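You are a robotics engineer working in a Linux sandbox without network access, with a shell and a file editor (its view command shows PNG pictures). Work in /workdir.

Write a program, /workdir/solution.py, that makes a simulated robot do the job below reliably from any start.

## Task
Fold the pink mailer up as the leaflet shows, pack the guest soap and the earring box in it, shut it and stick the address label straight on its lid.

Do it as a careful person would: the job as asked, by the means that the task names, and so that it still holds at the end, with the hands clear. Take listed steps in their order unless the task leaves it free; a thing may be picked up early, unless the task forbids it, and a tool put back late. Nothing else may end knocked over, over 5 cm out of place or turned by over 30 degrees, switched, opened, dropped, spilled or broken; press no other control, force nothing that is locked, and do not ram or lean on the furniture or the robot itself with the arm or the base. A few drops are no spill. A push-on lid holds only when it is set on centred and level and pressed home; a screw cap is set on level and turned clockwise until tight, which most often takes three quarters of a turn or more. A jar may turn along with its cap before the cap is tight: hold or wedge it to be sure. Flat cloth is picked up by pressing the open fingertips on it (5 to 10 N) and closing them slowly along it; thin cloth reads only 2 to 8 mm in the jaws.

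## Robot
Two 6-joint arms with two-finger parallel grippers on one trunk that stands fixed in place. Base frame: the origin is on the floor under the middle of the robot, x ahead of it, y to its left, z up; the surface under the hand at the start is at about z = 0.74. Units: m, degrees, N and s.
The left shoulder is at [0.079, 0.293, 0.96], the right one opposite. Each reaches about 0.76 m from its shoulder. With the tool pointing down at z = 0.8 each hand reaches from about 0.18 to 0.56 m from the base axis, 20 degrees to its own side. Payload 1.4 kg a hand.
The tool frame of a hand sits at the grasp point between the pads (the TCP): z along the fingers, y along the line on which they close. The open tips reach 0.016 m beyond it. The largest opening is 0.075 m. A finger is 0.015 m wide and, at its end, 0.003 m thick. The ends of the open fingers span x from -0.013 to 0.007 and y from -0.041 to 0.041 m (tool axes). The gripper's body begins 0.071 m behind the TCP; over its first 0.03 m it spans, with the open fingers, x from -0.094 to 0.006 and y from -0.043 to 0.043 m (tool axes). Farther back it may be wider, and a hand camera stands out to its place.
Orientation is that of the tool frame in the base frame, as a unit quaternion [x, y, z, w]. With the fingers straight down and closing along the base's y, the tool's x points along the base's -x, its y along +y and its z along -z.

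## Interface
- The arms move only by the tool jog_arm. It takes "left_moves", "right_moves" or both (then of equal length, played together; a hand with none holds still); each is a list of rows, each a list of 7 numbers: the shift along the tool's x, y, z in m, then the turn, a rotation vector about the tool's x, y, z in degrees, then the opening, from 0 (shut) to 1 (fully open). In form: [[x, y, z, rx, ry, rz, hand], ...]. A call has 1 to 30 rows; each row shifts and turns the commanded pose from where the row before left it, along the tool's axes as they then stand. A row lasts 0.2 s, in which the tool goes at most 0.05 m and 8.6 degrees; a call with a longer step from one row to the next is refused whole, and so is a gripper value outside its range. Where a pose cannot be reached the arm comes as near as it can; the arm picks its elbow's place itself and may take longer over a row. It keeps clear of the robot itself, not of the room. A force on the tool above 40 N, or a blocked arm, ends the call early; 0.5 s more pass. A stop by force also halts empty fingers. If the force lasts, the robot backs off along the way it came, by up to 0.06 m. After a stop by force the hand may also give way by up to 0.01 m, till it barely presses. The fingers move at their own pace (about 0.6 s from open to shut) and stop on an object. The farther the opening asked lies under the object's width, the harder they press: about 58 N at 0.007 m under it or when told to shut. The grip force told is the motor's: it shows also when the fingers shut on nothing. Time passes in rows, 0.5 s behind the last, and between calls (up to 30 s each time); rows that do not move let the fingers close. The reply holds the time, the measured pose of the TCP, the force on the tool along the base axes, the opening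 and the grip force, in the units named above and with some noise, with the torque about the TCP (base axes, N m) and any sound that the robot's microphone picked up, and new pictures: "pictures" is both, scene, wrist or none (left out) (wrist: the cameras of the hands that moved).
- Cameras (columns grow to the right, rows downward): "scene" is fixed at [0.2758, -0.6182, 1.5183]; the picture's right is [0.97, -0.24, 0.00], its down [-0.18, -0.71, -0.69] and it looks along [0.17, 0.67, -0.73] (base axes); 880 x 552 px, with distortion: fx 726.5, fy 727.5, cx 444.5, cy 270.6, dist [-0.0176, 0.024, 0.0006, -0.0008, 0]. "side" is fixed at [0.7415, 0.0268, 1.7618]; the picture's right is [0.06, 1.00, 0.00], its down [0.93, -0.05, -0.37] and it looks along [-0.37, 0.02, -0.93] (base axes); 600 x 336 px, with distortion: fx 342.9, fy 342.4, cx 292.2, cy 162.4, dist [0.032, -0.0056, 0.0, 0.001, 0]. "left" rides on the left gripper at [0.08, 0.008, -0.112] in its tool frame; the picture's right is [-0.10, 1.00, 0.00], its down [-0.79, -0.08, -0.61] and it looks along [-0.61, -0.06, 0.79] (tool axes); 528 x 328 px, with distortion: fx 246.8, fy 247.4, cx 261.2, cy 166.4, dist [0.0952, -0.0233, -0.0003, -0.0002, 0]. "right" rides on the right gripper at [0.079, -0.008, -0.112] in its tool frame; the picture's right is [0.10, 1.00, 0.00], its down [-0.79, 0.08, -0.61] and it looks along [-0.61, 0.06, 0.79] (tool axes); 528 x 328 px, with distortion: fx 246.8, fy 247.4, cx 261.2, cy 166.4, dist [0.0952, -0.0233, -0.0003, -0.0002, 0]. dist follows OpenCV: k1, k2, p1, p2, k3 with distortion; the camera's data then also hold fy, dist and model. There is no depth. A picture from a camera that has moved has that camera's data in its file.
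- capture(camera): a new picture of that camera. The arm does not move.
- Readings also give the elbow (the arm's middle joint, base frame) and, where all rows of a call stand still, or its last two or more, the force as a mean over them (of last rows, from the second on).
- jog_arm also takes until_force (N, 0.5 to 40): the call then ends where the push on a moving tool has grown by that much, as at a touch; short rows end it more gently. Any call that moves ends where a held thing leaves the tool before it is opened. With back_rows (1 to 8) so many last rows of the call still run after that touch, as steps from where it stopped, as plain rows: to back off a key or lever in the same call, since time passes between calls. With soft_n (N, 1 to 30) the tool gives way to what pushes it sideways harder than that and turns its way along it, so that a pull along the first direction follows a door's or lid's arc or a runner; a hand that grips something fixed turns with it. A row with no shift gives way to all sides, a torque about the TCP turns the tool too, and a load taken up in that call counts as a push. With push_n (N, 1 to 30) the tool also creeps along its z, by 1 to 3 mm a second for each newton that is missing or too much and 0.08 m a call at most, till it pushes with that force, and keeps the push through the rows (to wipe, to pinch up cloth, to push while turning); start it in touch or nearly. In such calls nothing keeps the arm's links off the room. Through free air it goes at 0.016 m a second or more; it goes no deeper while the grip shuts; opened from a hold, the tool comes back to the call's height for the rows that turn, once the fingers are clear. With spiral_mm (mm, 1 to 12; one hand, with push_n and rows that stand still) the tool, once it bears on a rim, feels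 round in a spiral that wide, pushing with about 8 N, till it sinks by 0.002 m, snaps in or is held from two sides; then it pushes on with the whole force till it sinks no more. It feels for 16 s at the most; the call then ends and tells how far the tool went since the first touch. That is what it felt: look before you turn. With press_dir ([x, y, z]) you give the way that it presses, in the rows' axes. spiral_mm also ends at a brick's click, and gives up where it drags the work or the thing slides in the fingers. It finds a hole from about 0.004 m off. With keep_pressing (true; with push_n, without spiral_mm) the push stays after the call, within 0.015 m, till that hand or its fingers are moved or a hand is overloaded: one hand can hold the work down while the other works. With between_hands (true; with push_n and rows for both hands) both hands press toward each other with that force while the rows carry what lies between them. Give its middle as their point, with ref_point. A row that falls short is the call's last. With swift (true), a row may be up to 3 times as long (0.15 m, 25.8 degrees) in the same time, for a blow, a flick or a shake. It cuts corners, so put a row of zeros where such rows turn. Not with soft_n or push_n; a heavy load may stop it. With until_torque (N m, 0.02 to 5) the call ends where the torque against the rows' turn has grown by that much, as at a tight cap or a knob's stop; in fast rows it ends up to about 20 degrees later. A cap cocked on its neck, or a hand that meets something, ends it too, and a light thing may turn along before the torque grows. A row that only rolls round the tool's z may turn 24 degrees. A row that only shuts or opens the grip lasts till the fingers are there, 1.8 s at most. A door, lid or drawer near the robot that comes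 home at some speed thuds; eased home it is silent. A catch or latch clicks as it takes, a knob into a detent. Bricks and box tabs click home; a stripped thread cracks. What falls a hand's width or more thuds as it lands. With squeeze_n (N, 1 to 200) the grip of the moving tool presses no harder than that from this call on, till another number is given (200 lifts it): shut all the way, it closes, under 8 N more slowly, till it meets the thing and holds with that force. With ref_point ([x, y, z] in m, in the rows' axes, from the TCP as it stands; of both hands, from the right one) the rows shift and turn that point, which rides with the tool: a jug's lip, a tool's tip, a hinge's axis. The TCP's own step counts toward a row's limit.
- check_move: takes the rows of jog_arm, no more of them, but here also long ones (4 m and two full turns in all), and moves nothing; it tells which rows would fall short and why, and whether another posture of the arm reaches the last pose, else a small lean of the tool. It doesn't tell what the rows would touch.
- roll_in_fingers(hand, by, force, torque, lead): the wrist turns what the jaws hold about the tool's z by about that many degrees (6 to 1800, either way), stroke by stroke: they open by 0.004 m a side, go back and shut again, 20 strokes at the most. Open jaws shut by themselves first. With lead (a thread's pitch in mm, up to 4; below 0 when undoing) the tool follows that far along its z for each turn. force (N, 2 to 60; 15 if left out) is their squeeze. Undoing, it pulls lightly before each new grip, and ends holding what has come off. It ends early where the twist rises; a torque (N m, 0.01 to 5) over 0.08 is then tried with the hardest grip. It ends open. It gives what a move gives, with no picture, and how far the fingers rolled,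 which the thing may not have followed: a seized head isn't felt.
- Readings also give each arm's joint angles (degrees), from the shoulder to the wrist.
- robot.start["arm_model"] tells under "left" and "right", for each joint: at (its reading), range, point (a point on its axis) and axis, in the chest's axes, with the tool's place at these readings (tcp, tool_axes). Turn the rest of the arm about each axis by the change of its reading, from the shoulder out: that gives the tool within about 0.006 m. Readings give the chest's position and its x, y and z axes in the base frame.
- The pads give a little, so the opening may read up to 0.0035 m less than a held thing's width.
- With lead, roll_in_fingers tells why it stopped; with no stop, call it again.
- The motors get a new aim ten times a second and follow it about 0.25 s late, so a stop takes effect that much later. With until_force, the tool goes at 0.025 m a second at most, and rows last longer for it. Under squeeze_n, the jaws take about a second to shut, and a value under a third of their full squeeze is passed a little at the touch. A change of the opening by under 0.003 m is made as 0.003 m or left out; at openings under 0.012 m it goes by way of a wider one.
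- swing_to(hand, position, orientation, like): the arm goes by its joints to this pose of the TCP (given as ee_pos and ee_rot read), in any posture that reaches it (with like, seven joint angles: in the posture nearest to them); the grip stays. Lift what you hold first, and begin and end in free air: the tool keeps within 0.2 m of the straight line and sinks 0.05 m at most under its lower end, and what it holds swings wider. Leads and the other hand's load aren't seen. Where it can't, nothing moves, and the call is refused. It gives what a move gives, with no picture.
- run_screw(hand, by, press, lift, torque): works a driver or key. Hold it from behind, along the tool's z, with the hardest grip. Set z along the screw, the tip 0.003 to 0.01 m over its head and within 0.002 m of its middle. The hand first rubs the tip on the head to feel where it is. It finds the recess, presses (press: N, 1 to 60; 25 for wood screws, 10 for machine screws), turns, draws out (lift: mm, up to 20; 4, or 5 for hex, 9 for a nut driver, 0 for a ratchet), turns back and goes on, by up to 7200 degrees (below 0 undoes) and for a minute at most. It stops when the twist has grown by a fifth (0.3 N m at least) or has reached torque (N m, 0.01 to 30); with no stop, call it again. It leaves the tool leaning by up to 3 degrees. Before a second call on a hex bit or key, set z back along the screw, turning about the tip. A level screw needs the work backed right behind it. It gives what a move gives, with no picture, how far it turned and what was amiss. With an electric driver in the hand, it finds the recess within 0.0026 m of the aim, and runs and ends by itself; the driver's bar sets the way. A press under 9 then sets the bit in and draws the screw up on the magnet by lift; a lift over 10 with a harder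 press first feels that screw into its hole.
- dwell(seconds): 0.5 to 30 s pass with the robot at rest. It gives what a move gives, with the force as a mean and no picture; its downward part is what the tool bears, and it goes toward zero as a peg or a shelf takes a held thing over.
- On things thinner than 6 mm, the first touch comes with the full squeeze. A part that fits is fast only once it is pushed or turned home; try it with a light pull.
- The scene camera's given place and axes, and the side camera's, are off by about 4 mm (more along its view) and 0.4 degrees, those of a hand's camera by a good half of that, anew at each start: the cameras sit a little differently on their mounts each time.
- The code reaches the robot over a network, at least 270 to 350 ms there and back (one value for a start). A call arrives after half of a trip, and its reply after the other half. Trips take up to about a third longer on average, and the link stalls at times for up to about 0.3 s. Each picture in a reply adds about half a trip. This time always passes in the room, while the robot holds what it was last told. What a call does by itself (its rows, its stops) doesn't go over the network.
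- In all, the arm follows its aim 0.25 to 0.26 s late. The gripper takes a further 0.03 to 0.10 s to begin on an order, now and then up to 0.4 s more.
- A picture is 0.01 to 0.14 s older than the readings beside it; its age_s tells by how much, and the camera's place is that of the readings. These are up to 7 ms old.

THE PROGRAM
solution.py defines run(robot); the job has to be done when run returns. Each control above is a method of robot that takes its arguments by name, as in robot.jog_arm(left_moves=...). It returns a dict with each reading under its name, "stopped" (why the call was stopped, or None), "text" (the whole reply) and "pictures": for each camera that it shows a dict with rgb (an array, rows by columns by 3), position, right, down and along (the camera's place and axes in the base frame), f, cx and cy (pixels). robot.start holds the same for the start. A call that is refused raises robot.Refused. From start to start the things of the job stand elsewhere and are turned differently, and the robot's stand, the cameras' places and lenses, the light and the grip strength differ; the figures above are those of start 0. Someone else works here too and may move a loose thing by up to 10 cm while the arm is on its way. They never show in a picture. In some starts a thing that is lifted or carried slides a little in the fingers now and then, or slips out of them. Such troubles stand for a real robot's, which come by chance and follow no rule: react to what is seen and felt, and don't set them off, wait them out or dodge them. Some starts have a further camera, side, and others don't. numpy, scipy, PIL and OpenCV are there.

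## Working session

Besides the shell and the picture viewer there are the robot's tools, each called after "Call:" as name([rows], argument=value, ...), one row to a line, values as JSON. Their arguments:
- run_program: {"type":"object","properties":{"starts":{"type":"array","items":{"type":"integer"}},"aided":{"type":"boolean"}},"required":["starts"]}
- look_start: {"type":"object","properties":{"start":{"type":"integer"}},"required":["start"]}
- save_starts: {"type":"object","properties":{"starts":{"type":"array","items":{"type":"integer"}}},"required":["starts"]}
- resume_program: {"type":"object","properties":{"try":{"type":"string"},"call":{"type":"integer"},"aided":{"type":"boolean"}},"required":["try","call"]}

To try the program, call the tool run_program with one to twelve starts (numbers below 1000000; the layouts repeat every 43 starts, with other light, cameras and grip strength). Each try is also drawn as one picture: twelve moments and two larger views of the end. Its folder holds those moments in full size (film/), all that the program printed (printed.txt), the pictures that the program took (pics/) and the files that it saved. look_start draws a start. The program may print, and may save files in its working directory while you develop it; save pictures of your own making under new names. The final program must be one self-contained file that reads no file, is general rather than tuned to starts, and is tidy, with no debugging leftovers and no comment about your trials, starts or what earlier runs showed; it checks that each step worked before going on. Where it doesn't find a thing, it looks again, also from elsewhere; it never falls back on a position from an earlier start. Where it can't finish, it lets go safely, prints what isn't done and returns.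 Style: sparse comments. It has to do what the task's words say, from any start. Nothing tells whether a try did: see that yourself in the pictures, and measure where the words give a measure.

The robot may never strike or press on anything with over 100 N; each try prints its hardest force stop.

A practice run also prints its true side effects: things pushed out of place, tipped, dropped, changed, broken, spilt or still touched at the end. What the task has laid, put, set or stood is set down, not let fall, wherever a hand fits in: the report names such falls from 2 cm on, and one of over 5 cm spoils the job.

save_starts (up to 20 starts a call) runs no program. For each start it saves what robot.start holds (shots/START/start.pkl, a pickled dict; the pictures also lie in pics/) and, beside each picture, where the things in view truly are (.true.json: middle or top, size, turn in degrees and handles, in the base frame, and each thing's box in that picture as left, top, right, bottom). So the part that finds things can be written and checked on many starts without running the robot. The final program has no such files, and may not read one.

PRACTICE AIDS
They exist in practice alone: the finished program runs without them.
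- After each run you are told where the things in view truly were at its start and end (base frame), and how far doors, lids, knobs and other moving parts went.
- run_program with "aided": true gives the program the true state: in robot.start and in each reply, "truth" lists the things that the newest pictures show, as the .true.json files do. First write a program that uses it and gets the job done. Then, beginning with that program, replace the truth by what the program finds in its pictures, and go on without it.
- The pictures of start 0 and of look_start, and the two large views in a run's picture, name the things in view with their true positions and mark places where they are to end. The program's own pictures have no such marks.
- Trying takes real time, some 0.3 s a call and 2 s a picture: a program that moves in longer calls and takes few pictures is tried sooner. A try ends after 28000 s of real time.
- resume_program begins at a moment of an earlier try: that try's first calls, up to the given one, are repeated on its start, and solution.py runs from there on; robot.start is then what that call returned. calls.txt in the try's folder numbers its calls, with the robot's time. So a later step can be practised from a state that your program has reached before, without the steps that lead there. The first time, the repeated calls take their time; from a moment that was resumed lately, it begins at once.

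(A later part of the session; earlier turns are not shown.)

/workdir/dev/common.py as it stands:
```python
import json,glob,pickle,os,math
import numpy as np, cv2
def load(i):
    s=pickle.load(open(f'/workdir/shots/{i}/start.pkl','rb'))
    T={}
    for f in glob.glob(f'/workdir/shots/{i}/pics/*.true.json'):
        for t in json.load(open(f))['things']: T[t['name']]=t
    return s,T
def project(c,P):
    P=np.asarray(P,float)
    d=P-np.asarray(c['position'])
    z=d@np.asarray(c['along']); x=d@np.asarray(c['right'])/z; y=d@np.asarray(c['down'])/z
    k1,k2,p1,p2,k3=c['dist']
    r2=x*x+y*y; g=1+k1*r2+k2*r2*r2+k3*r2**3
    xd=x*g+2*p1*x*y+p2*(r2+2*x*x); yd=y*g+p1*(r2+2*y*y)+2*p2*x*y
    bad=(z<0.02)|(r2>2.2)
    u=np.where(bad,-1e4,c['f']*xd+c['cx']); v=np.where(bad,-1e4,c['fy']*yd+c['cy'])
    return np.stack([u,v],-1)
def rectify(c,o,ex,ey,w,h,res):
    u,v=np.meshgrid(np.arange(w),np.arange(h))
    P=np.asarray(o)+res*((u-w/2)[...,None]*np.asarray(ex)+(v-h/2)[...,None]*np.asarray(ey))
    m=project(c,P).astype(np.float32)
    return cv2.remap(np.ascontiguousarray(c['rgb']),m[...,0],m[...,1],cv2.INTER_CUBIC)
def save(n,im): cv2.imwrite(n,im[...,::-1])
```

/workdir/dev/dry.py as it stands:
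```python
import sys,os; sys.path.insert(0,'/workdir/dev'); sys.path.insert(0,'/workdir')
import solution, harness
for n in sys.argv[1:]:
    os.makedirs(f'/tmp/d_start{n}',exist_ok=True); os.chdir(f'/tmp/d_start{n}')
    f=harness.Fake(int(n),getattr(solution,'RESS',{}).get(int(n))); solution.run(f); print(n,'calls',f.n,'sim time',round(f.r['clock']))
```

```bash
cd /workdir; ls -d tries/082* runs/082* 2>/dev/null | head; D=$(ls -d */082_start532 | head -1); echo $D; cat $D/printed.txt | head -60; sed -n 60,135p $D/calls.txt | cut -c1-150
```

```text
runs/082_start518
runs/082_start521
runs/082_start527
runs/082_start528
runs/082_start530
runs/082_start532
runs/082_start545
runs/082_start546
runs/082_start547
runs/082_start550
runs/082_start532
trying again: the earring box slipped out of the fingers
folding the ears and the front wall: fold front failed: it did not take
folding the ears and the front wall: fold front ear failed: it did not take
trying again: a side wall did not come up
trying again: a side wall did not come up
locking the side walls: build walls failed: a side wall did not come up
Not done: locking the side walls; packing the soap and the earring box; shutting the lid; sticking the label on
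60 164.1 s jog_arm
61 168.6 s jog_arm
62 172.3 s jog_arm
63 174.3 s jog_arm
64 176.8 s jog_arm
65 180.9 s jog_arm
66 185.8 s jog_arm
67 187.2 s jog_arm
68 187.7 s capture
69 194.8 s jog_arm
70 196.6 s jog_arm
71 202.4 s jog_arm
72 206.2 s jog_arm
73 211.0 s jog_arm
74 215.0 s jog_arm
75 218.5 s jog_arm
76 218.9 s capture
77 222.1 s jog_arm
78 222.4 s capture
79 222.9 s capture
80 225.6 s jog_arm
81 227.6 s jog_arm
82 229.6 s jog_arm
83 231.7 s jog_arm
84 260.5 s dwell
85 262.7 s jog_arm
86 266.2 s jog_arm
87 271.0 s jog_arm
88 275.4 s jog_arm
89 278.9 s jog_arm
90 279.2 s capture
91 279.6 s capture
92 281.9 s jog_arm
93 283.9 s jog_arm
94 297.7 s dwell
95 300.0 s jog_arm
96 303.5 s jog_arm
97 308.2 s jog_arm
98 312.5 s jog_arm
99 316.0 s jog_arm
100 316.4 s capture
101 316.8 s capture
102 319.1 s jog_arm
103 321.2 s jog_arm
104 334.9 s dwell
105 337.1 s jog_arm
106 340.6 s jog_arm
107 345.3 s jog_arm
108 349.5 s jog_arm
109 352.9 s jog_arm
110 353.3 s capture
111 353.7 s capture
112 356.0 s jog_arm
113 358.0 s jog_arm
114 372.9 s dwell
115 375.2 s jog_arm
116 378.6 s jog_arm
117 381.3 s jog_arm
118 387.9 s jog_arm
119 389.7 s jog_arm
120 390.2 s capture
121 392.8 s jog_arm
122 396.7 s jog_arm
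123 400.6 s jog_arm
124 404.6 s jog_arm
125 407.9 s jog_arm
126 408.1 s capture
127 408.6 s capture
128 410.9 s jog_arm
129 413.0 s jog_arm
130 425.4 s dwell
131 427.7 s jog_arm
132 431.1 s jog_arm
133 436.6 s jog_arm
134 443.7 s jog_arm
135 446.7 s jog_arm
```

```bash
cd /workdir; cat dev/exp489.py; cat dev/sol_hybrid.py; grep -n "    def \|^def \|^class " dev/job.py | cut -c1-110
```

```text
import sys; sys.path.insert(0,'/workdir/dev')
from first import *
class J(Dev,Job): FORCE=(); HELP=False
def boot(robot,n,free=HANDS):
    p=Proxy(robot,n); j=J.__new__(J); S=pickle.load(open('/workdir/runs/077_start489/states.pkl','rb')); j.__dict__.update(pickle.loads(S[max(S)])); j.robot=p; p.job=j
    j.M=None; j.reply=p.dwell(seconds=0.5); j.M=flat_pose(400,10,-90); p.fresh={}
    for h in HANDS: j.aim[h]=j.reading(h); j.gap[h]=0
    for c in ('scene','side','left','right'): p.capture(camera=c)
    M,A=true_state(p.fresh['pink mailer'],p.A); j.M=j.bias@M; j.angles.update(A); j.work=j.M
    j.loose=set(NAMES)-{'tuck','left wing','right wing'}; j.adrift=set(free); j.settle(); p.force=True
    p.say('BOOT',{short(k):round(v,1) for k,v in A.items()})
    return j
def go(robot,n,f,free=HANDS):
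    j=boot(robot,n,free)
    try: f(j)
    except Exception: j.robot.say(traceback.format_exc()[-900:])
    j.robot.close()
import sys; sys.path.insert(0,'/workdir/dev')
from first import *
class J(Dev,Job): FORCE=('shut','label'); HELP=False
def run(robot): runjob(robot,J,script)
13:def dotted(*corners):
32:class Stroke:
35:    def __init__(self, rig, hand, R, side=(0, 0, 0), gap=0.0, frame=None):
43:    def M(self):
46:    def tip(self, R, gap):
49:    def pose(self, p, R, gap):
52:    def add(self, rows):
58:    def arrive(self, p, height=90, step=25.0):
65:    def to(self, p=None, R=None, gap=None, force=(0, 0, 0), step=12.0, rows=1, moment=(0, 0, 0)):
82:    def reached(self):
85:    def touched(self, height):
92:    def stay(self):
96:    def rebase(self, turned=False):
101:    def by(self, d, **how):
104:    def wait(self, rows):
108:class Crease:
111:    def __init__(self, origin, inward, length):
114:    def point(self, u, z):
117:    def along(self, angle):
120:    def arc(self, angle, radius):
123:    def tilted(self, R, tilt):
127:def keep_step(strokes):
132:def upright(body, lean):
136:def label_tab(R):
141:def label_way(R, height):
147:def peeling(R, p, roll):
154:def side_creases(*hands):
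158:def turned_like(P, like, name):
164:def on_lid(lid, x, y=196):
168:class Job(Rig):
169:    def __init__(self, robot):
178:    def note(self, trouble):
182:    def find_blank(self):
192:    def sight(self, calibration, hand, rough):
207:    def calibrate(self):
231:    def track(self, sights, unsure, starts=()):
237:    def locate(self, *unsure, free=False):
258:    def watch(self, *strokes, unsure=(), **options):
262:    def rock(self, up):
267:    def run(self, *strokes, **options):
274:    def pin(self, hand, p, force=9, height=100, lean=25, tilt=8, heading=0, above=14, down=True):
284:    def aside(self, hand, beyond=0):
303:    def retreat(self):
321:    def give_up(self):
328:    def clear(self, *unsure):
332:    def stance(self, hand, crease, body, lean, *keys):
340:    def catch(self, hand, crease, R, pin, push=6):
352:    def brace(self, pin, stroke, share=0.6):
357:    def lag(self, stroke, pin, ahead):
361:    def chase(self, stroke, pin, most, within=6):
372:    def carry(self, stroke, pin, crease, R, keys):
379:    def let_up(self, stroke, pin, crease, start=155):
386:    def fold_back_ear(self, hand, thrust=10):
408:    def crease_back(self, hand):
419:    def scoop(self, hand, crease, R, u, z, tilt=29):
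427:    def fold_front(self, hand):
470:    def crease_side(self, hand):
488:    def fold_front_ear(self, hand):
518:    def take_back_ear(self, hand, angle, spot, lean):
527:    def astray(self, goal, shift, turn):
531:    def haul(self, goal, *strokes):
543:    def square(self):
549:    def turn_back(self, stroke, by, steps=10, force=3):
554:    def trim_back(self, stroke):
564:    def raise_back(self, hand):
586:    def front_in(self, force):
593:    def front_out(self, y):
600:    def trim_front(self, hold, least=85.7, most=90.3):
617:    def roll_side(self, hand):
638:    def side_bend(self, hand):
641:    def astride_side(self, hand):
650:    def shut_on_side(self, stroke, squeeze, force=4):
657:    def stroke_side(self, stroke, squeeze, roll):
669:    def lock_side(self, stroke, roll=0):
680:    def relock_side(self, stroke, roll=0):
687:    def let_go(self, stroke, gap=30):
691:    def first_side(self):
706:    def build_walls(self):
725:    def in_panel(self, name):
728:    def lid_axes(self, hand, lean):
733:    def hold_lid(self, hand):
746:    def flap_keys(self, hand, hinge, out, lean, radius):
751:        def key(angle, more=0, gap=0):
757:    def leave(self, stroke, way):
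763:    def fold_tuck(self):
788:    def fold_wing(self, hand, holder):
814:    def open_wings(self):
817:    def fold_wings(self):
829:    def pin_wall(self, hand):
843:    def open_lid(self, hand):
859:    def shut_lid(self, hand):
865:        def key(lid, tuck, gap, radius=38, share=1):
906:    def press_lid(self):
922:    def tip_back(self):
939:    def lid_angle(self):
942:    def tucked(self):
945:    def close_lid(self):
957:    def grips(self, name, leans, skews=(0,)):
968:    def take(self, name, leans, skews=(0,)):
995:    def holds(self, name):
998:    def bear(self, name, stroke, **options):
1003:    def put(self, name, stroke, height):
1009:    def berth(self, P, way):
1015:    def parking(self, name, way):
1022:    def park(self, name, spot):
1033:    def pack(self, name):
1047:    def lay_in(self, name, R):
1057:    def stow(self, name, stroke):
1061:    def inside(self, name):
1072:    def packed(self, name):
1077:    def shift_back(self, name):
1086:    def intrusions(self, P):
1091:    def intrusion(self, P):
1094:    def place_for(self, zone, least, turn):
1101:    def way_to(self, goal, cell=20, notch=7.5):
1134:    def slide(self, way, pads, presses, lean, tilt=0):
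1168:    def slide_axes(self, hand, tips, lean, tilt, ease):
1170:        def crowding(axes):
1183:    def treads(self, tips, slack=0):
1189:    def leg(self, way, slack):
1201:    def bring_blank(self):
1214:    def bring_box(self, goal):
1222:    def survey(self):
1239:    def spot(self, name, views, centre, half):
1250:    def seek(self, name, views, guess=None):
1275:    def until(self, done, step, *args, creases=(), tries=3):
1292:    def recentre(self):
1302:    def crease(self, name, angle, step, *args, also=(), tries=4):
1305:    def keep_near(self, goal, shift, turn, step, *args, tries=3):
1315:    def prepare(self):
1326:    def arrange(self):
1331:    def make_creases(self):
1344:    def make_walls(self):
1356:    def keep_box(self):
1359:    def fill(self):
1365:    def shut(self):
1376:    def label_plan(self):
1401:    def label_pin(self, F, others):
1414:    def away(self, hand):
1418:    def take_label(self, R, lay):
1453:    def on_feeder(self):
1458:    def label_miss(self, R, height):
1469:    def lay_label(self, R):
1494:    def smooth_label(self):
1504:    def label_fit(self):
1510:    def apply_label(self):
1519:    def label(self):
1531:def run(robot):
```

```bash
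cd /workdir; sed -n 30,126p dev/job.py; sed -n 231,385p dev/job.py; sed -n 1275,1356p dev/job.py
```

```text
class Stroke:
    """Rows for one hand, laid out in the mailer's frame as the path of one fingertip."""

    def __init__(self, rig, hand, R, side=(0, 0, 0), gap=0.0, frame=None):
        self.rig, self.hand, self.frame = rig, hand, frame
        self.finger = np.sign(np.round(R[:, 1] @ side, 3))
        self.p, self.R, self.gap, self.force = None, R, gap, np.zeros(3)
        self.path, self.gaps, self.forces = [], [], []
        self.floor, self.moment = rig.floor[hand], np.zeros(3)

    @property
    def M(self):
        return self.rig.M if self.frame is None else self.frame

    def tip(self, R, gap):
        return vec(np.clip(-1 - 30 * R[2, 0], -5, 4.5), self.finger * gap / 2, 16)

    def pose(self, p, R, gap):
        return placed(self.M, p + self.floor * Z, R, self.tip(R, gap))

    def add(self, rows):
        self.path += rows
        self.gaps += [self.gap] * len(rows)
        self.forces += [self.force] * len(rows)
        return self

    def arrive(self, p, height=90, step=25.0):
        gap, self.gap, self.p = self.gap, self.rig.gap[self.hand], np.asarray(p, float)
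        self.add(self.rig.rise(self.hand, TABLE + height, step))
        self.gap = gap
        start = self.path[-1] if self.path else None
        return self.add(self.rig.cross(self.hand, self.pose(p, self.R, gap), TABLE + height, step, start))

    def to(self, p=None, R=None, gap=None, force=(0, 0, 0), step=12.0, rows=1, moment=(0, 0, 0)):
        p = self.p if p is None else np.asarray(p, float)
        R, gap = self.R if R is None else R, self.gap if gap is None else gap
        p0, R0, gap0, force0, moment0, turn = self.p, self.R, self.gap, self.force, self.moment, rotvec(R @ self.R.T)
        sizes = np.linalg.norm(p - p0) / step, np.linalg.norm(turn) / 7, abs(gap - gap0) / 20, rows
        arm, near = self.rig.arms[self.hand], self.rig.joints(self.hand)
        bend = arm.joints_near(self.pose(p, R, gap), near, TIP) - arm.joints_near(self.pose(p0, R0, gap0), near, TIP)
        count = int(np.ceil(max(*sizes, abs(bend[:4]).max() / max(4, step / 3)) - 1e-6))
        for s in np.arange(1, count + 1) / count:
            self.p, self.R = p0 + s * (p - p0), rot(s * turn) @ R0
            self.gap, self.force = gap0 + s * (gap - gap0), force0 + s * (force - force0)
            self.moment, axes = moment0 + s * (moment - moment0), self.M[:3, :3]
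            T = self.rig.command(self.hand, self.pose(self.p, self.R, self.gap),
                                 axes @ self.force, self.tip(self.R, self.gap), axes @ self.moment)
            self.add(self.rig.line(self.hand, [T], 45, 8.4, self.path[-1] if self.path else None))
        return self

    def reached(self):
        return at(inv(self.M) @ self.rig.tool(self.hand), self.tip(self.R, self.gap)) - self.floor * Z

    def touched(self, height):
        """Takes heights from here on from the surface that the fingertip presses on."""
        error = self.reached()[2] - height
        self.floor, self.p = self.floor + error, self.p - error * Z
        sunk = 0.19 * (-self.force[2] - 10)
        self.rig.floor[self.hand] = np.clip((self.rig.floor[self.hand] + self.floor + sunk) / 2, -6, 6)

    def stay(self):
        """Goes on from where the fingertip now is."""
        self.p = self.reached() * (1, 1, 0) + self.p * Z

    def rebase(self, turned=False):
        self.R = self.M[:3, :3].T @ self.rig.tool(self.hand)[:3, :3] if turned else self.R
        self.p = self.reached()
        return self

    def by(self, d, **how):
        return self.to(self.p + d, **how)

    def wait(self, rows):
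        return self.to(force=self.force, rows=rows, moment=self.moment)


class Crease:
    """A crease of the flat blank, and the upright plane in which its flap is folded."""

    def __init__(self, origin, inward, length):
        self.origin, self.inward, self.length = vec(*origin, 0), inward, length

    def point(self, u, z):
        return self.origin + u * self.inward + z * Z

    def along(self, angle):
        return Z * sin(angle) - self.inward * cos(angle)

    def arc(self, angle, radius):
        return self.origin + Z * CARD / 2 + radius * self.along(angle)

    def tilted(self, R, tilt):
        return rot(np.cross(self.inward, Z) * tilt) @ R


    def track(self, sights, unsure, starts=()):
        tracker = Tracker(sights, self.M, self.angles, self.loose)
        if starts:
            tracker.search(starts)
        return tracker.follow(unsure), tracker

    def locate(self, *unsure, free=False):
        """Brings the mailer's place and angles up to date. The creases named may stand at any angle."""
        self.loose |= set(unsure)
        sights = lambda: [Sight(self.look(hand), (1, 0.3) if free else (2, 0.8)) for hand in HANDS]
        fits = [self.track(sights(), unsure)]
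        best = lambda: max(fits, key=lambda fit: fit[0])
        if best()[0] < 0.58:
            self.reply = self.robot.dwell(seconds=3)
            fits += [self.track(sights(), unsure, starts) for starts in ((), [self.M])]
        if best()[0] < 0.58 and free:
            starts = [self.M @ pose(R=rot(Z * turn)) for turn in (0, 45, -45, 110, -110, 180)]
            fits += [self.track(sights(), NAMES), self.track(sights() + [Sight(self.look("scene"), (5, 0.5))], unsure, starts)]
        share, tracker = best()
        self.lost = 0 if share > (0.35 if free else 0.48) else self.lost + 1
        if not self.lost:
            self.M, self.angles = tracker.M, dict(zip(NAMES, tracker.angles))
            self.loose |= {name for name, leeway in zip(NAMES, tracker.leeway) if leeway > 2}
        elif free or self.lost > 1:
            raise Trouble("the mailer is not to be seen")
        return share

    def watch(self, *strokes, unsure=(), **options):
        self.run(*strokes, pictures="wrist", **options)
        self.locate(*unsure)

    def rock(self, up):
        """Expects the base to rock up on the back crease, as when the back wall is pinned, or to lie flat."""
        bend = self.angles["base"] + self.angles["back"]
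        self.angles.update(base=bend * up, back=bend * (not up))

    def run(self, *strokes, **options):
        paths = {s.hand: s.path for s in strokes}
        gaps = {s.hand: [self.gap[s.hand]] + s.gaps for s in strokes}
        for s in strokes:
            s.path, s.gaps, s.forces = [], [], []
        self.play(paths, gaps, **options)

    def pin(self, hand, p, force=9, height=100, lean=25, tilt=8, heading=0, above=14, down=True):
        """Shut fingers, leaning away from the other hand, that press on the card."""
        inward = -SIDE[hand] * X
        R = facing(leaning((inward, lean), (Y, tilt)), inward * cos(heading) + Y * sin(heading))
        p = vec(*p, CARD)[:3]
        high = pose(Z * above) @ placed(self.M, p, R)
        R = self.M[:3, :3].T @ self.eased(hand, high)[:3, :3]
        stroke = Stroke(self, hand, R).arrive(p + (above - CARD) * Z, height)
        return stroke.to(p, step=6).to(force=-Z * force, rows=2) if down else stroke

    def aside(self, hand, beyond=0):
        """Takes a hand, with shut fingers, to where it is out of the way and sees the whole mailer."""
        s = SIDE[hand]
        if self.angles["back"] > 60:
            p, R = (s * (185 + beyond), -72, 195), upright(-s * X, 30)
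        else:
            p, R = (s * 205, -40, 165), upright(vec(-s * cos(25), sin(25), 0), 22)
        for share in (0, 0.35, 0.7, 1):
            square = flat_pose(*(self.M[:2, 3] + share * (vec(400, 0) - self.M[:2, 3])), -90)
            try:
                axes = square[:3, :3].T @ self.eased(hand, placed(square, p, R))[:3, :3]
                stroke = Stroke(self, hand, axes, gap=self.gap[hand], frame=square).arrive(p, 120)
                break
            except Unreachable:
                if share == 1:
                    raise
        stroke.gap = 0
        return stroke.wait(1 + int(self.gap[hand] / 40))

    def retreat(self):
        holding = {hand: self.width(hand) + 22 for hand in HANDS if self.gap[hand] < self.width(hand) - 1.5}
        if holding:
            self.play({}, holding, rest=2, squeeze_n=200)
        for tries_left in (2, 1, 0):
            try:
                self.run(*(self.aside(hand) for hand in HANDS), pictures="wrist", squeeze_n=200)
                break
            except Blocked:
                if not tries_left:
                    raise
        for hand in HANDS:
            drift = offset(inv(self.aim[hand]) @ self.reading(hand))
            if np.linalg.norm(drift[:3]) > 9 or np.linalg.norm(drift[3:]) > 3:
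                self.aim[hand] = self.reading(hand)
                self.adrift.add(hand)
        self.settle()

    def give_up(self):
        for step in (self.retreat, lambda: self.play({h: self.rise(h, TABLE + 190) for h in HANDS})):
            try:
                return step()
            except Exception as trouble:
                print(f"drawing the hands back: {trouble}")

    def clear(self, *unsure):
        self.retreat()
        self.locate(*unsure, *self.loose & {"base", "back"}, free=True)

    def stance(self, hand, crease, body, lean, *keys):
        """Tool axes for work on a crease: leaning along it no more than it takes to reach the keys (u, z, tilt)."""
        for lean in range(lean, 40, 3):
            R = upright(body, lean)
            if self.reaches(hand, *(placed(self.M, crease.point(u, z), crease.tilted(R, tilt)) for u, z, tilt in keys)):
                return R
        raise Unreachable("a flap is out of reach")

    def catch(self, hand, crease, R, pin, push=6):
        """Sets one fingertip on the table and lets it slide up against a flat flap's cut edge."""
        length = crease.length
        stroke = Stroke(self, hand, crease.tilted(R, 4), -crease.inward, OPEN)
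        stroke.arrive(crease.point(-length - 6, 10), 70).to(crease.point(-length - 6, -2), force=-7 * Z, step=5)
        self.run(stroke.wait(1))
        stroke.touched(0)
        stroke.to(crease.point(-length, 0), force=push * crease.inward - 7 * Z, rows=2)
        stroke.to(force=push * crease.inward - Z, rows=5)
        self.brace(pin, stroke)
        return stroke

    def brace(self, pin, stroke, share=0.6):
        """Lets the pinning hand lean against the stroke's push, row by row."""
        for force in stroke.forces[len(pin.path):]:
            pin.to(force=pin.force * Z - share * force * (1, 1, 0), rows=1, step=200)

    def lag(self, stroke, pin, ahead):
        """How far the fingertip, measured from the pinning one, lags behind its goal."""
        return (stroke.p - stroke.reached() - pin.p + pin.reached()) @ ahead

    def chase(self, stroke, pin, most, within=6):
        for _ in range(3):
            ahead = unit(stroke.force * (1, 1, 0))
            lag = self.lag(stroke, pin, ahead)
            force = stroke.force + 0.25 * lag * ahead
            if lag < within or np.linalg.norm(stroke.force[:2]) > most - 0.5:
                return
            force[:2] *= min(1, most / np.linalg.norm(force[:2]))
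            self.brace(pin, stroke.to(force=force, rows=2).wait(1), 0.8)
            self.run(stroke, pin)

    def carry(self, stroke, pin, crease, R, keys):
        """Takes a flap through the keys: angle, radius less its length, tilt, opening, thrust along it, push across it."""
        for angle, short, tilt, gap, thrust, push in keys:
            force = push * crease.along(angle + 90) - thrust * crease.along(angle)
            stroke.to(crease.arc(angle, crease.length - short) - Z, crease.tilted(R, tilt), gap, force, step=18)
        self.brace(pin, stroke)

    def let_up(self, stroke, pin, crease, start=155):
        for angle in range(start, 60, -20):
            stroke.to(crease.arc(angle, crease.length - 8), step=20)
        stroke.to(crease.arc(70, crease.length + 25), step=20)
        self.brace(pin, stroke)
        self.run(stroke, pin)

    def until(self, done, step, *args, creases=(), tries=3):
        """Repeats a step, which may bend these creases, till it is seen to have worked."""
        why = "it did not take"
        for self.attempt in range(tries):
            if done():
                return
            cramped = False
            try:
                step(*args)
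            except Trouble as trouble:
                why, cramped = self.note(trouble), isinstance(trouble, Unreachable) or "would meet" in str(trouble)
            self.clear(*creases)
            if cramped and step != self.bring_blank and self.label_axes is None:
                self.recentre()
        if not done():
            raise Trouble(f"{step.__name__.replace('_', ' ')} failed: {why}")

    def recentre(self):
        """Brings the mailer to its place, and with every further try nearer to the middle of both arms' reach."""
        self.work = blend(self.work, flat_pose(410, 10, -92), 0.25 * bool(self.attempt))
        if self.walled:
            self.keep_near(self.work, 10, 3, self.bring_box, self.work, tries=1)
        elif max(self.angles[hand + " back ear"] for hand in HANDS) < 70:
            self.keep_near(self.work, 10, 3, self.bring_blank, tries=1)
        elif max(map(self.side_bend, HANDS)) < 215:
            self.keep_near(self.work, 10, 3, self.square, tries=1)

    def crease(self, name, angle, step, *args, also=(), tries=4):
        self.until(lambda: self.angles[name] > angle, step, *args, creases=[name, *also], tries=tries)

    def keep_near(self, goal, shift, turn, step, *args, tries=3):
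        """Brings the mailer back if it has strayed; the work goes on even where that does not quite succeed."""
        for _ in range(tries):
            if self.astray(goal, shift, turn):
                try:
                    step(*args)
                except Trouble as trouble:
                    self.note(trouble)
                self.clear()

    def prepare(self):
        for tries_left in (2, 1, 0):
            self.find_blank()
            if self.calibrate():
                break
            if not tries_left:
                raise Trouble("the blank is not to be seen")
            self.run(*(self.away(hand) for hand in HANDS))
        self.survey()
        self.clear()

    def arrange(self):
        self.work = self.place_for(*CREASING)
        ready = lambda: not self.astray(self.work, 28, 10) and all(self.berth(P, [self.work]) > 50 for P in self.things.values())
        self.until(ready, self.bring_blank, tries=12)

    def make_creases(self):
        for hand in HANDS[::-1]:
            self.crease(hand + " back ear", 70, self.fold_back_ear, hand)
            self.keep_near(self.work, 35, 12, self.square)
        self.until(lambda: self.angles["base"] + self.angles["back"] > 9, self.crease_back, "right", creases=["base", "back"])
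        self.crease("front", 83, self.fold_front, "left", also=["left front ear", "right front ear"])
        self.keep_near(self.work, 25, 7, self.square)
        for hand in HANDS:
            self.crease(hand + " front ear", 68, self.fold_front_ear, hand)
        self.keep_near(self.work, 25, 7, self.square)
        for hand in HANDS:
            self.crease(hand + " wall", 15, self.crease_side, hand)

    def make_walls(self):
        try:
            self.until(lambda: len(self.locked) == 2, self.build_walls, creases=side_creases(*HANDS) + ["lid"])
        except Trouble:
            if any(self.angles[hand + " wall"] < 82 or self.side_bend(hand) < 245 for hand in HANDS):
                raise
            self.doubts.append("a side wall's tab was not heard to click home")
        self.walled, self.loose = True, {"lid"}
        self.angles.update({name: 90 for name in NAMES if name in ("front", "back") or "ear" in name}, base=0)
        self.angles.update(zip(side_creases(*HANDS), (90, 81, 99) * 2))
        self.work = self.place_for(*CLOSING)

    def keep_box(self):
```

```bash
cd /workdir; ls runs/082_start532/pics | grep png | sed -n 60,150p | tr '\n' ' '; ls runs/082_start532; cat /tmp/up.py; cat dev/first.py | head -80
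```

```text
099_left.png 099_right.png 101_right.png 103_left.png 105_left.png 106_right.png 115_left.png 115_right.png 116_left.png 116_right.png 120_left.png 121_right.png 127_left.png 127_right.png 128_left.png 128_right.png 132_left.png 133_right.png 139_left.png 139_right.png 140_left.png 140_right.png 144_left.png 145_right.png 151_left.png 151_right.png 152_left.png 152_right.png 154_right.png 155_left.png 158_left.png 158_right.png 159_left.png 159_right.png 162_left.png 163_right.png 169_left.png 169_right.png 170_left.png 170_right.png 175_left.png 175_right.png 176_left.png 176_right.png 180_left.png 180_right.png 182_left.png 182_right.png 186_left.png 186_right.png 187_left.png 187_right.png 192_left.png 192_right.png 193_left.png 193_right.png 195_right.png 197_left.png 199_left.png 199_right.png 200_left.png 200_right.png 204_left.png 205_right.png 211_left.png 211_right.png 213_right.png 214_left.png 215_right.png 216_left.png 218_left.png 218_right.png 219_left.png 219_right.png 224_left.png 224_right.png 225_left.png 225_right.png 228_left.png 228_right.png 230_left.png 231_right.png 232_left.png 232_right.png 236_left.png 236_right.png 237_left.png 237_right.png 240_left.png 241_right.png 245_left.png calls.txt
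film
film.png
pics
printed.txt
solution.py
import sys,cv2,numpy as np
ims=[]
for a in sys.argv[2:]:
    im=cv2.resize(cv2.imread(f'/workdir/runs/{sys.argv[1]}/pics/{a}.png'),(528,328),interpolation=cv2.INTER_AREA); cv2.putText(im,a,(4,14),0,.5,(0,255,255),1); ims.append(im)
ims+=[ims[0]*0]*(-len(ims)%3); cv2.imwrite('/workdir/out/a.png',np.vstack([np.hstack(ims[i:i+3]) for i in range(0,len(ims),3)]))
"dev top level: dry runs, and hybrid runs in which vision is logged against the truth"
import job,warnings; warnings.simplefilter("ignore")
from job import *
from harness import *
RNG=np.random.default_rng(int(os.environ['PERTURB'])*1000+int(sys.argv[1])) if os.environ.get('PERTURB') else None
fake=lambda j:isinstance(j.robot.rb,Fake)
TRUE={'label':'address label'}
def true_state(t,A):
    c=1000*np.array(t['centre']); A=dict(A)
    rock=t['tilt'] if t['tilt']>2 and c[2]>743.5 else 0; A['base']=rock
    if 'back' in A: A['back']-=rock
    return flat_pose(c[0],c[1],t['yaw'])@pose((0,-51.5*(1-cos(rock)),0)),A
class Dev:
    bias=np.eye(4); HELP=True
    def note(j,e):
        j.robot.say('TROUBLE',str(e)[:110],[f'{x.name}:{x.lineno}' for x in traceback.extract_tb(e.__traceback__)][1:5]); return e
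    def truth(j,n):
        n=TRUE.get(n,n); t=j.robot.O.get(n) or common.load(startno()%43)[1][n]
        return j.bias@flat_pose(1000*t['centre'][0],1000*t['centre'][1],t['yaw'])@pose(R=rot(Z*90*(n=='guest soap')))
    def calibrate(j):
        ok=super().calibrate()
        if fake(j):
            if RNG:
                for h in HANDS: j.arms[h].error=RNG.normal(0,1,6)*(0.7,0.7,0.7,3,1.5,2)
            return True
        t=j.robot.fresh.get('pink mailer')
        if t: j.bias=j.M@inv(true_state(t,{})[0]); j.robot.say('   calibrated',ok,'bias',offset(inv(true_state(t,{})[0])@j.M)[[0,1,2,5]],*[j.arms[h].error for h in HANDS])
        return ok
    def locate(j,*unsure,free=False):
        if fake(j):
            j.loose|=set(unsure)
            if RNG and free and j.work is not None:
                moved=not np.allclose(j.M,getattr(j,'lastM',j.M)); d=RNG.normal(0,1,3)*((9,9,3) if moved else (3.5,3.5,1.3))
                j.lastM=j.M=j.M@flat_pose(*d)@pose(-TABLE*Z)
            return
        before=dict(j.angles); t0=time.process_time(); err=None
        j.share=0
        try: j.share=super().locate(*unsure,free=free)
        except Trouble as e: err=e
        p=j.robot; t=p.fresh.get('pink mailer'); out=f"   see{'F' if free else ''} {j.share:.2f} {time.process_time()-t0:.1f}s"
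        A=truth_of({'truth':p.fresh.values()})[1]
        if t:
            M,A=true_state(t,A); M=j.bias@M; d=offset(inv(M)@j.M)[[0,1,5]]; out+=f' {np.round(d).astype(int)}'
            if j.HELP and (np.hypot(*d[:2])>9 or abs(d[2])>5): j.M=M; out+=' HELPED'; err=None
        else: A.pop('back',0)
        for n,a in A.items():
            e=j.angles[n]-a
            if abs(e)>(4 if n in('back','lid','front') else 8):
                out+=f" {short(n) if n!='base' else 'R'}:{j.angles[n]:.0f}/{a:.0f}"
                if j.HELP and abs(e)>20 and (n in unsure or free and n in j.loose) and n!='base' and 'top' not in n and 'inner' not in n: j.angles[n]=a; out+='HELPED'
        p.say(out); p.sights.append(dict(n=p.n,before=before,unsure=unsure,free=free,M=j.M,angles=dict(j.angles)))
        if err: raise err
    def seek(j,name,views,guess=None):
        if fake(j): return j.truth(name)
        return super().seek(name,views,guess)
    def inside(j,name):
        d=(inv(j.M)@(j.things[name] if fake(j) else j.truth(name)))[:2,3]; true=tuple(d) if (abs(d)<(70,36)).all() else None
        if fake(j): return true
        r=super().inside(name)
        if j.HELP and (bool(r)!=bool(true) or r and np.linalg.norm(d-r)>9): j.robot.say('   inside HELPED',r,true); j.things[name]=turned_like(j.truth(name),j.M,name); return true
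        return r
    def label_miss(j,R,h):
        if fake(j): return np.zeros(3)
        got=[]; of=View.fit
        def fit(v,*a): r=of(v,*a); got.append(r); return r
        View.fit=fit
        try: r=super().label_miss(R,h)
        finally: View.fit=of
        j.robot.say('   label miss',r,h,got[-1][2].sum()); return r
    def label_fit(j):
        if fake(j): return (0,0,0)
        r=super().label_fit(); j.robot.say('   label fit',r and np.array(r),'true',offset(inv(j.M@LABEL_PLACE)@turned_like(j.truth('label'),j.M,'label'))[[0,1,5]]); return r
def spy(j):
    old=job.find_block
    def find(views,kind,size,base,centre,half,*a):
        if fake(j): return 0.9,(j.feeder if kind=='label' else j.things[kind])
        s,P=old(views,kind,size,base,centre,half,*a); T=j.truth(kind)
        j.robot.say(f'   find {kind.split()[-1]} {s:.2f}',np.round(offset(inv(T)@turned_like(P,T,kind))[[0,1,5]]).astype(int)); return s,P
    job.find_block=find
def faked(cls):
```

```bash
cd /workdir; python3 /tmp/up.py 082_start532 105_left 106_right 115_left 116_left 116_right 120_left 121_right 127_left 132_left; sed -n 1,400p dev/harness.py | head -90; cp dev/sol_hybrid.py /tmp/sol_hybrid.bak
```

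```text
"dev only: logging proxy, offline stand-in, clearance model"
import sys,os,time,pickle,glob,traceback; sys.path.insert(0,'/workdir/dev')
from core import *
import common
np.set_printoptions(suppress=True,precision=1,linewidth=220)
AB={'front wall':'front','back wall':'back','lid':'lid','tuck flap':'tuck'}
for h in HANDS:
    for a,b in (('front ear','front ear'),('back ear','back ear'),('lid wing','wing'),('outer wall','wall'),('wall top','top'),('inner wall','inner')): AB[f'{h} {a}']=f'{h} {b}'
short=lambda n:(''.join(w[0] for w in n.split()).upper()+('g' if 'wing' in n else '')) if ' ' in n else n[0].upper()
def startno():
    m=re.search(r'start(\d+)',os.getcwd()); return int(m.group(1)) if m else 20
def truth_of(r):
    A={};M=None;O={}
    for t in r.get('truth') or []:
        n=t['name']
        if n=='pink mailer': M=t
        elif n.startswith('pink mailer ') and 'now' in t: A[AB.get(n[12:],n[12:])]=t['now']
        else: O[n]=t
    return M,A,O
def capsules(arm,q,gap):
    T,P,ax=arm.chain(q); C=[]; g=gap/2
    t=lambda *p:at(T,p)
    for s in (1,-1):
        C+=[('tip',t(-1,s*(g+2),12),t(-8,s*(g+4),-12),4),('finger',t(-8,s*(g+5),-15),t(-15,s*(g+10),-62),13),('finger',t(-18,s*(g+4),-15),t(-62,s*(g+8),-66),10)]
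        C+=[('body',t(-16,s*24,-93),t(-72,s*24,-93),24)]
    C+=[('cam',t(80,0,-112),t(88,0,-124),20),('stalk',t(0,0,-125),t(80,0,-122),8),('motor',t(-43,0,-115),P[5],33),('j5',P[5],P[4],36),('j4',P[4],P[3],38),('fore',P[3],P[2],36),('upper',P[2],P[1],40)]
    return C
def segd(a,b,c,d):
    s=np.linspace(0,1,12)[:,None]; P=a+(b-a)*s; e=d-c; u=np.clip((P-c)@e/(e@e+1e-9),0,1); return np.linalg.norm(P-c-u[:,None]*e,axis=1).min()
def clearance(arms,q,gap):
    L,R=[capsules(arms[h],q[h],gap[h]) for h in HANDS]
    A,B=[np.array([[c[1],c[2]] for c in C]) for C in (L,R)]; ra,rb=[np.array([c[3] for c in C]) for C in (L,R)]
    P=A[:,None,:1]+(A[:,None,1:]-A[:,None,:1])*np.linspace(0,1,12)[:,None]; c=B[None,:,:1]; e=B[None,:,1:]-c
    u=np.clip(((P-c)*e).sum(-1,keepdims=True)/((e*e).sum(-1,keepdims=True)+1e-9),0,1); D=np.linalg.norm(P-c-u*e,axis=-1).min(-1)-ra[:,None]-rb
    lk=np.array([c[0] in('j4','j5','fore','motor') for c in L]); D=D-10*(lk[:,None]&lk)
    i,k=np.unravel_index(D.argmin(),D.shape); best=(round(D[i,k]),L[i][0],R[k][0])
    for h in HANDS: best=min(best,(round(arms[h].room(q[h]))+25,h,'BASE'))
    return best
def room_gap(arms,q,gap,j):
    best=(999,'','')
    if getattr(j,'feeder',None) is None or any(f.name=='take_label' for f in traceback.extract_stack()): return best
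    for h in HANDS:
        for n,a,b,r in capsules(arms[h],q[h],gap[h]):
            if h=='left' and n in('upper','fore'): continue
            P=a+(b-a)*np.linspace(0,1,8)[:,None]; Fp=at(inv(j.feeder),P); L=at(inv(j.leaflet),P)
            d=np.linalg.norm(np.maximum(abs(Fp-(0,41,0))-(60,68,75),0),axis=1).min()-r
            best=min(best,(round(d)+12,h+n,'FEEDER'))
            d=np.linalg.norm(np.maximum(np.c_[abs(L[:,0])-200,(0.35*L[:,2]-L[:,1])/1.06,L[:,2]-290],0),axis=1).min()-r
            best=min(best,(round(d)+12,h+n,'LEAF'))
    return best
class Proxy:
    def __init__(s,robot,n0=0):
        s.rb=robot; s.start=robot.start; s.Refused=robot.Refused; s.n=n0; s.log=[]; s.f=open('log.txt','w'); s.job=None; s.t0=time.time(); s.M=None; s.A={}; s.O=truth_of(robot.start)[2]; s.seen={}; s.last=robot.start; s.states={}; s.fresh={}; s.force=False; s.sights=[]
        s.log.append(dict(robot.start,n=n0,tag='start',M=None))
    def say(s,*a): print(*a,file=s.f,flush=True)
    def __getattr__(s,name):
        def call(**k):
            s.snap()
            strip=s.force and name=='jog_arm' and k.get('pictures')=='none'
            if strip: k['pictures']='wrist'
            r=getattr(s.rb,name)(**k); s.n+=1
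            if name!='capture': s.fresh={}
            s.fresh.update({t['name']:t for t in r.get('truth') or []})
            s.note(name,r,k); r=dict(r); r['pictures']={} if strip else dict(r.get('pictures') or {}); return r
        return call
    def snap(s):
        j=s.job
        if j is not None:
            try: s.states[s.n]=pickle.dumps({k:v for k,v in j.__dict__.items() if k not in('robot','reply')})
            except Exception as e: pass
    def note(s,name,r,k):
        st=[f for f in traceback.extract_stack() if not f.filename.endswith('harness.py') and f.name not in('play','move','<module>','run','<lambda>','view','_run_code','_run_module_code','run_path','_run_module_as_main')]
        tag=f'{st[-1].name}:{st[-1].lineno}' if st else ''
        if 'left_ee_pos' in r: s.last=r
        M,A,O=truth_of(r); s.A.update(A); j=s.job; out=[f"{s.n} {s.last['clock']:.0f}s {tag}"]; Mj=getattr(j,'M',None)
        if j is not None and Mj is not None and name!='capture':
            keep=j.reply; j.reply=s.last
            for h in HANDS:
                if h+'_moves' in k or name!='jog_arm':
                    out.append(f"{h[0]}{at(inv(Mj)@j.tool(h),TIP)} F{np.round(Mj[:3,:3].T@np.array(s.last[h+'_contact_force'])).astype(int)} w{j.width(h):.1f}")
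            j.reply=keep
        if M is not None and Mj is not None:
            d=inv(Mj)@flat_pose(1000*M['centre'][0],1000*M['centre'][1],M['yaw']); out.append(f"M({d[0,3]:.0f},{d[1,3]:.0f},{yaw_of(d):.0f}"+(f",t{M['tilt']})" if M['tilt'] else ')'))
        s.O.update(O)
        for n,t in O.items():
            if n in('guest soap','earring box','address label','label feeder') and Mj is not None:
                d=inv(Mj)@getattr(j,'bias',np.eye(4))@pose(1000*np.array(t['centre']),rot(Z*t['yaw'])); w=f"{n.split()[-1]}({d[0,3]:.0f},{d[1,3]:.0f},{d[2,3]:.0f},{yaw_of(d):.0f},t{t['tilt']})"
                key=(tuple(np.round(t['centre'],3)),round(t['yaw']),t['tilt'])
                if s.seen.setdefault(n,key)!=key: out.append(w); s.seen[n]=key
        out.append(' '.join(f"{short(n)}={v:.0f}" for n,v in sorted(A.items())))
```

View /workdir/out/a.png

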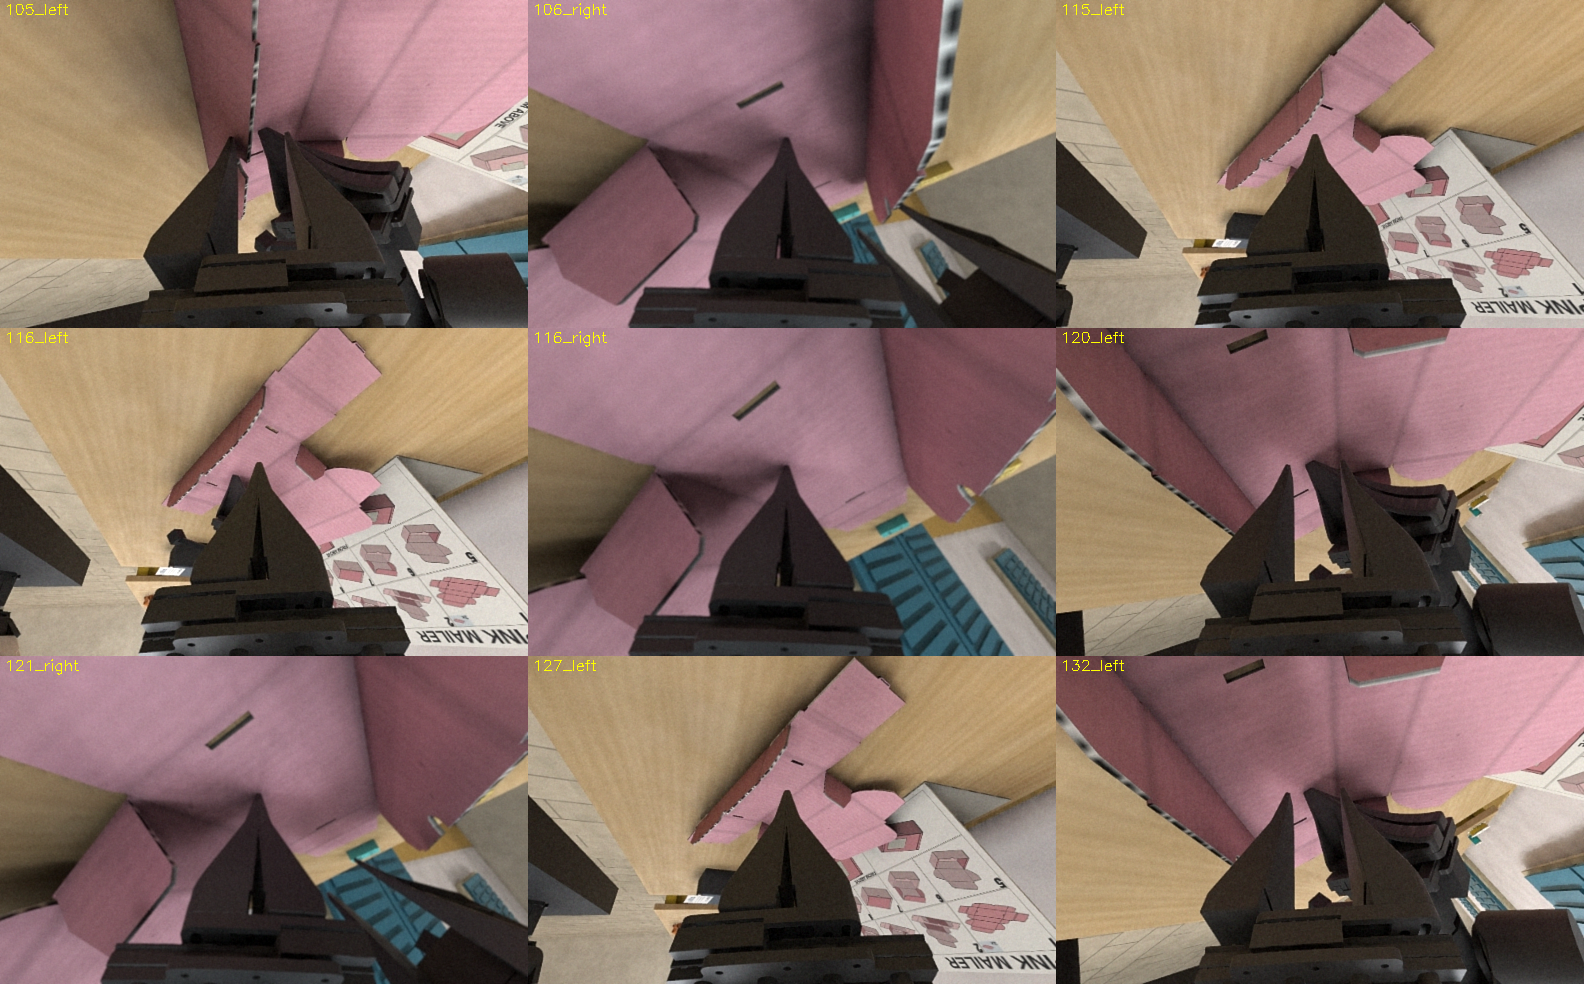

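```bash
cd /workdir; sed -n 80,130p dev/first.py; sed -n 1531,1570p dev/job.py; cat /tmp/all.sh; grep -n "def cross" -A22 dev/core.py
```

```text
def faked(cls):
    "in dry runs the ops are taken to work"
    cls.sight=lambda *a,**k:True; cls.balance=lambda *a:0; cls.look=lambda j,h:View(j.robot.start['pictures']['scene'])
    cls.on_feeder=lambda *a:0; cls.holds=lambda *a:1; cls.chase=lambda *a:0; cls.lag=lambda *a:0
    Stroke.rebase=lambda s,t=0:s; Stroke.stay=lambda s:0; Stroke.touched=lambda s,h:0; Stroke.reached=lambda s:s.p
    def wide(n,w):
        old=getattr(cls,n)
        def g(j,*a):
            j.width=lambda h:w(*a)
            try: return old(j,*a)
            finally: j.__dict__.pop('width',None)
        g.__name__=n; setattr(cls,n,g)
    wide('put',lambda n,*a:SIZES[n][0]); wide('fold_wing',lambda *a:6); wide('shut_lid',lambda *a:30)
    ot=cls.take_label
    def tl(j,*R):
        Stroke.reached=lambda s:s.p+12*Z*(s.force[2]>8)
        try: return ot(j,*R)
        finally: Stroke.reached=lambda s:s.p
    cls.take_label=tl
    op=cls.pin_wall
    def pw(j,h):
        Stroke.reached=lambda s:s.p+5*Z
        try: return op(j,h)
        finally: Stroke.reached=lambda s:s.p
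    cls.pin_wall=pw
    oh=cls.haul
    def haul(j,g,*S):
        keep=[(s.p,s.R) for s in S]; oh(j,g,*S)
        for s,k in zip(S,keep): s.p,s.R=k
    cls.haul=haul
    ofi=cls.front_in
    def fi(j,force): ofi(j,force); return 92
    cls.front_in=fi
    ol=cls.lock_side
    def lock(j,st,*a): ol(j,st,*a); j.locked.add(st.hand)
    cls.lock_side=lock
    of=cls.fold_front
    def ff(j,h): of(j,h); j.angles.update(base=15,back=0)
    ff.__name__='fold_front'; cls.fold_front=ff
STAGES=['prepare','arrange','make_creases','make_walls','fill','shut','label']
def script(j,frm=0,to=7):
    if fake(j) and not hasattr(type(j),'isfaked'): faked(type(j)); type(j).isfaked=1
    spy(j)
    fails=0
    for n in STAGES[frm:to]:
        j.robot.force=n in getattr(j,'FORCE',())
        while True:
            try:
                if fails and j.feeder is not None: j.clear(*j.loose)
                getattr(j,n)(); break
            except Trouble as e:
def run(robot):
    job, undone, failures = Job(robot), list(STAGES), 0
    while undone and failures < 3:
        try:
            if failures and job.feeder is not None:
                job.clear(*job.loose)
            STAGES[undone[0]](job)
            del undone[0]
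        except Exception as trouble:
            failures += 1
            print(f"{undone[0]}: {trouble}")
    if undone:
        job.give_up()
        print("Not done:", "; ".join(undone))
    else:
        print("The mailer is packed, shut and labelled.")
    for doubt in job.doubts:
        print("Not certain:", doubt)
cd /workdir; export OMP_NUM_THREADS=1
for n in "$@"; do python3 dev/dry.py $n > /tmp/dry_$n.txt 2>&1; done
916:    def cross(self, hand, T, height, step=30.0, start=None):
917-        """Rows across at a clear height and down to T."""
918-        above = self.eased(hand, pose(Z * max(0, height - at(T, TIP)[2])) @ T)
919-        path = self.swing(hand, above, start)
920-        return path if np.allclose(above, T) else path + self.route(hand, [T], step, start=path[-1])
921-
922-    def view(self, camera):
923-        pictures = self.reply.setdefault("pictures", {})
924-        if camera not in pictures:
925-            pictures[camera] = self.robot.capture(camera=camera)["pictures"][camera]
926-        return View(pictures[camera], self.tints.get(camera, CARD_TINT))
927-
928-    def balance(self, camera, M):
929-        """Learns a camera's tint from the blank at M and the table round it."""
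930-        view, colours = self.look(camera), []
931-        for kind, beyond, shade in (("card", -15, 0), ("wood", 15, vec(-0.04, 0.08, -0.26))):
932-            u = view.project(at(M, OUTLINE[:, 0] + beyond * OUTLINE[:, 2]))
933-            u = u[(view.sample(view.colour(kind), u) > 0) & (view.sample(view.rgb[..., 0].astype(float), u) < 238)]
934-            colours += list(np.stack([view.sample(view.log[..., i], u) for i in range(3)], 1) - shade)
935-        if len(colours) > 30:
936-            self.tints[camera] = self.tints.get(camera, CARD_TINT) + np.median(colours - np.mean(colours, 1)[:, None], 0)
937-
938-    def look(self, camera):
```

```bash
cd /workdir; for d in runs/08[01]_start* runs/077_start489 runs/07[6-9]_start*; do [ -f $d/log.txt ] && { echo -n "$d: "; grep -E "fold_front:" $d/log.txt | grep -o " F=[0-9-]*" | tr -d '\n'; echo; }; done 2>/dev/null | cut -c1-260 | sort -u | head -30
```

```text
runs/077_start489: 
runs/078_start489: 
runs/079_start489: 
runs/080_start489: 
runs/081_start533:  F=0 F=109 F=143 F=144 F=147 F=150 F=152
runs/081_start534:  F=1 F=92 F=139 F=140 F=142 F=143
runs/081_start535:  F=1 F=111 F=143 F=144 F=146 F=151 F=153
runs/081_start536:  F=0 F=104 F=145 F=147 F=150 F=152
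runs/081_start537:  F=0 F=113 F=142 F=145 F=146
runs/081_start538:  F=0 F=111 F=143 F=145 F=147 F=148
runs/081_start539:  F=0 F=114 F=143 F=144 F=146 F=147
runs/081_start540:  F=0 F=112 F=144 F=146 F=150 F=152
runs/081_start541:  F=1 F=116 F=145 F=147 F=150 F=151
runs/081_start542:  F=0 F=88 F=46 F=42 F=42 F=118 F=143 F=145 F=148 F=154 F=156
runs/081_start543:  F=0 F=117 F=142 F=144 F=146 F=147
runs/081_start544:  F=0 F=115 F=143 F=145 F=147 F=149
```

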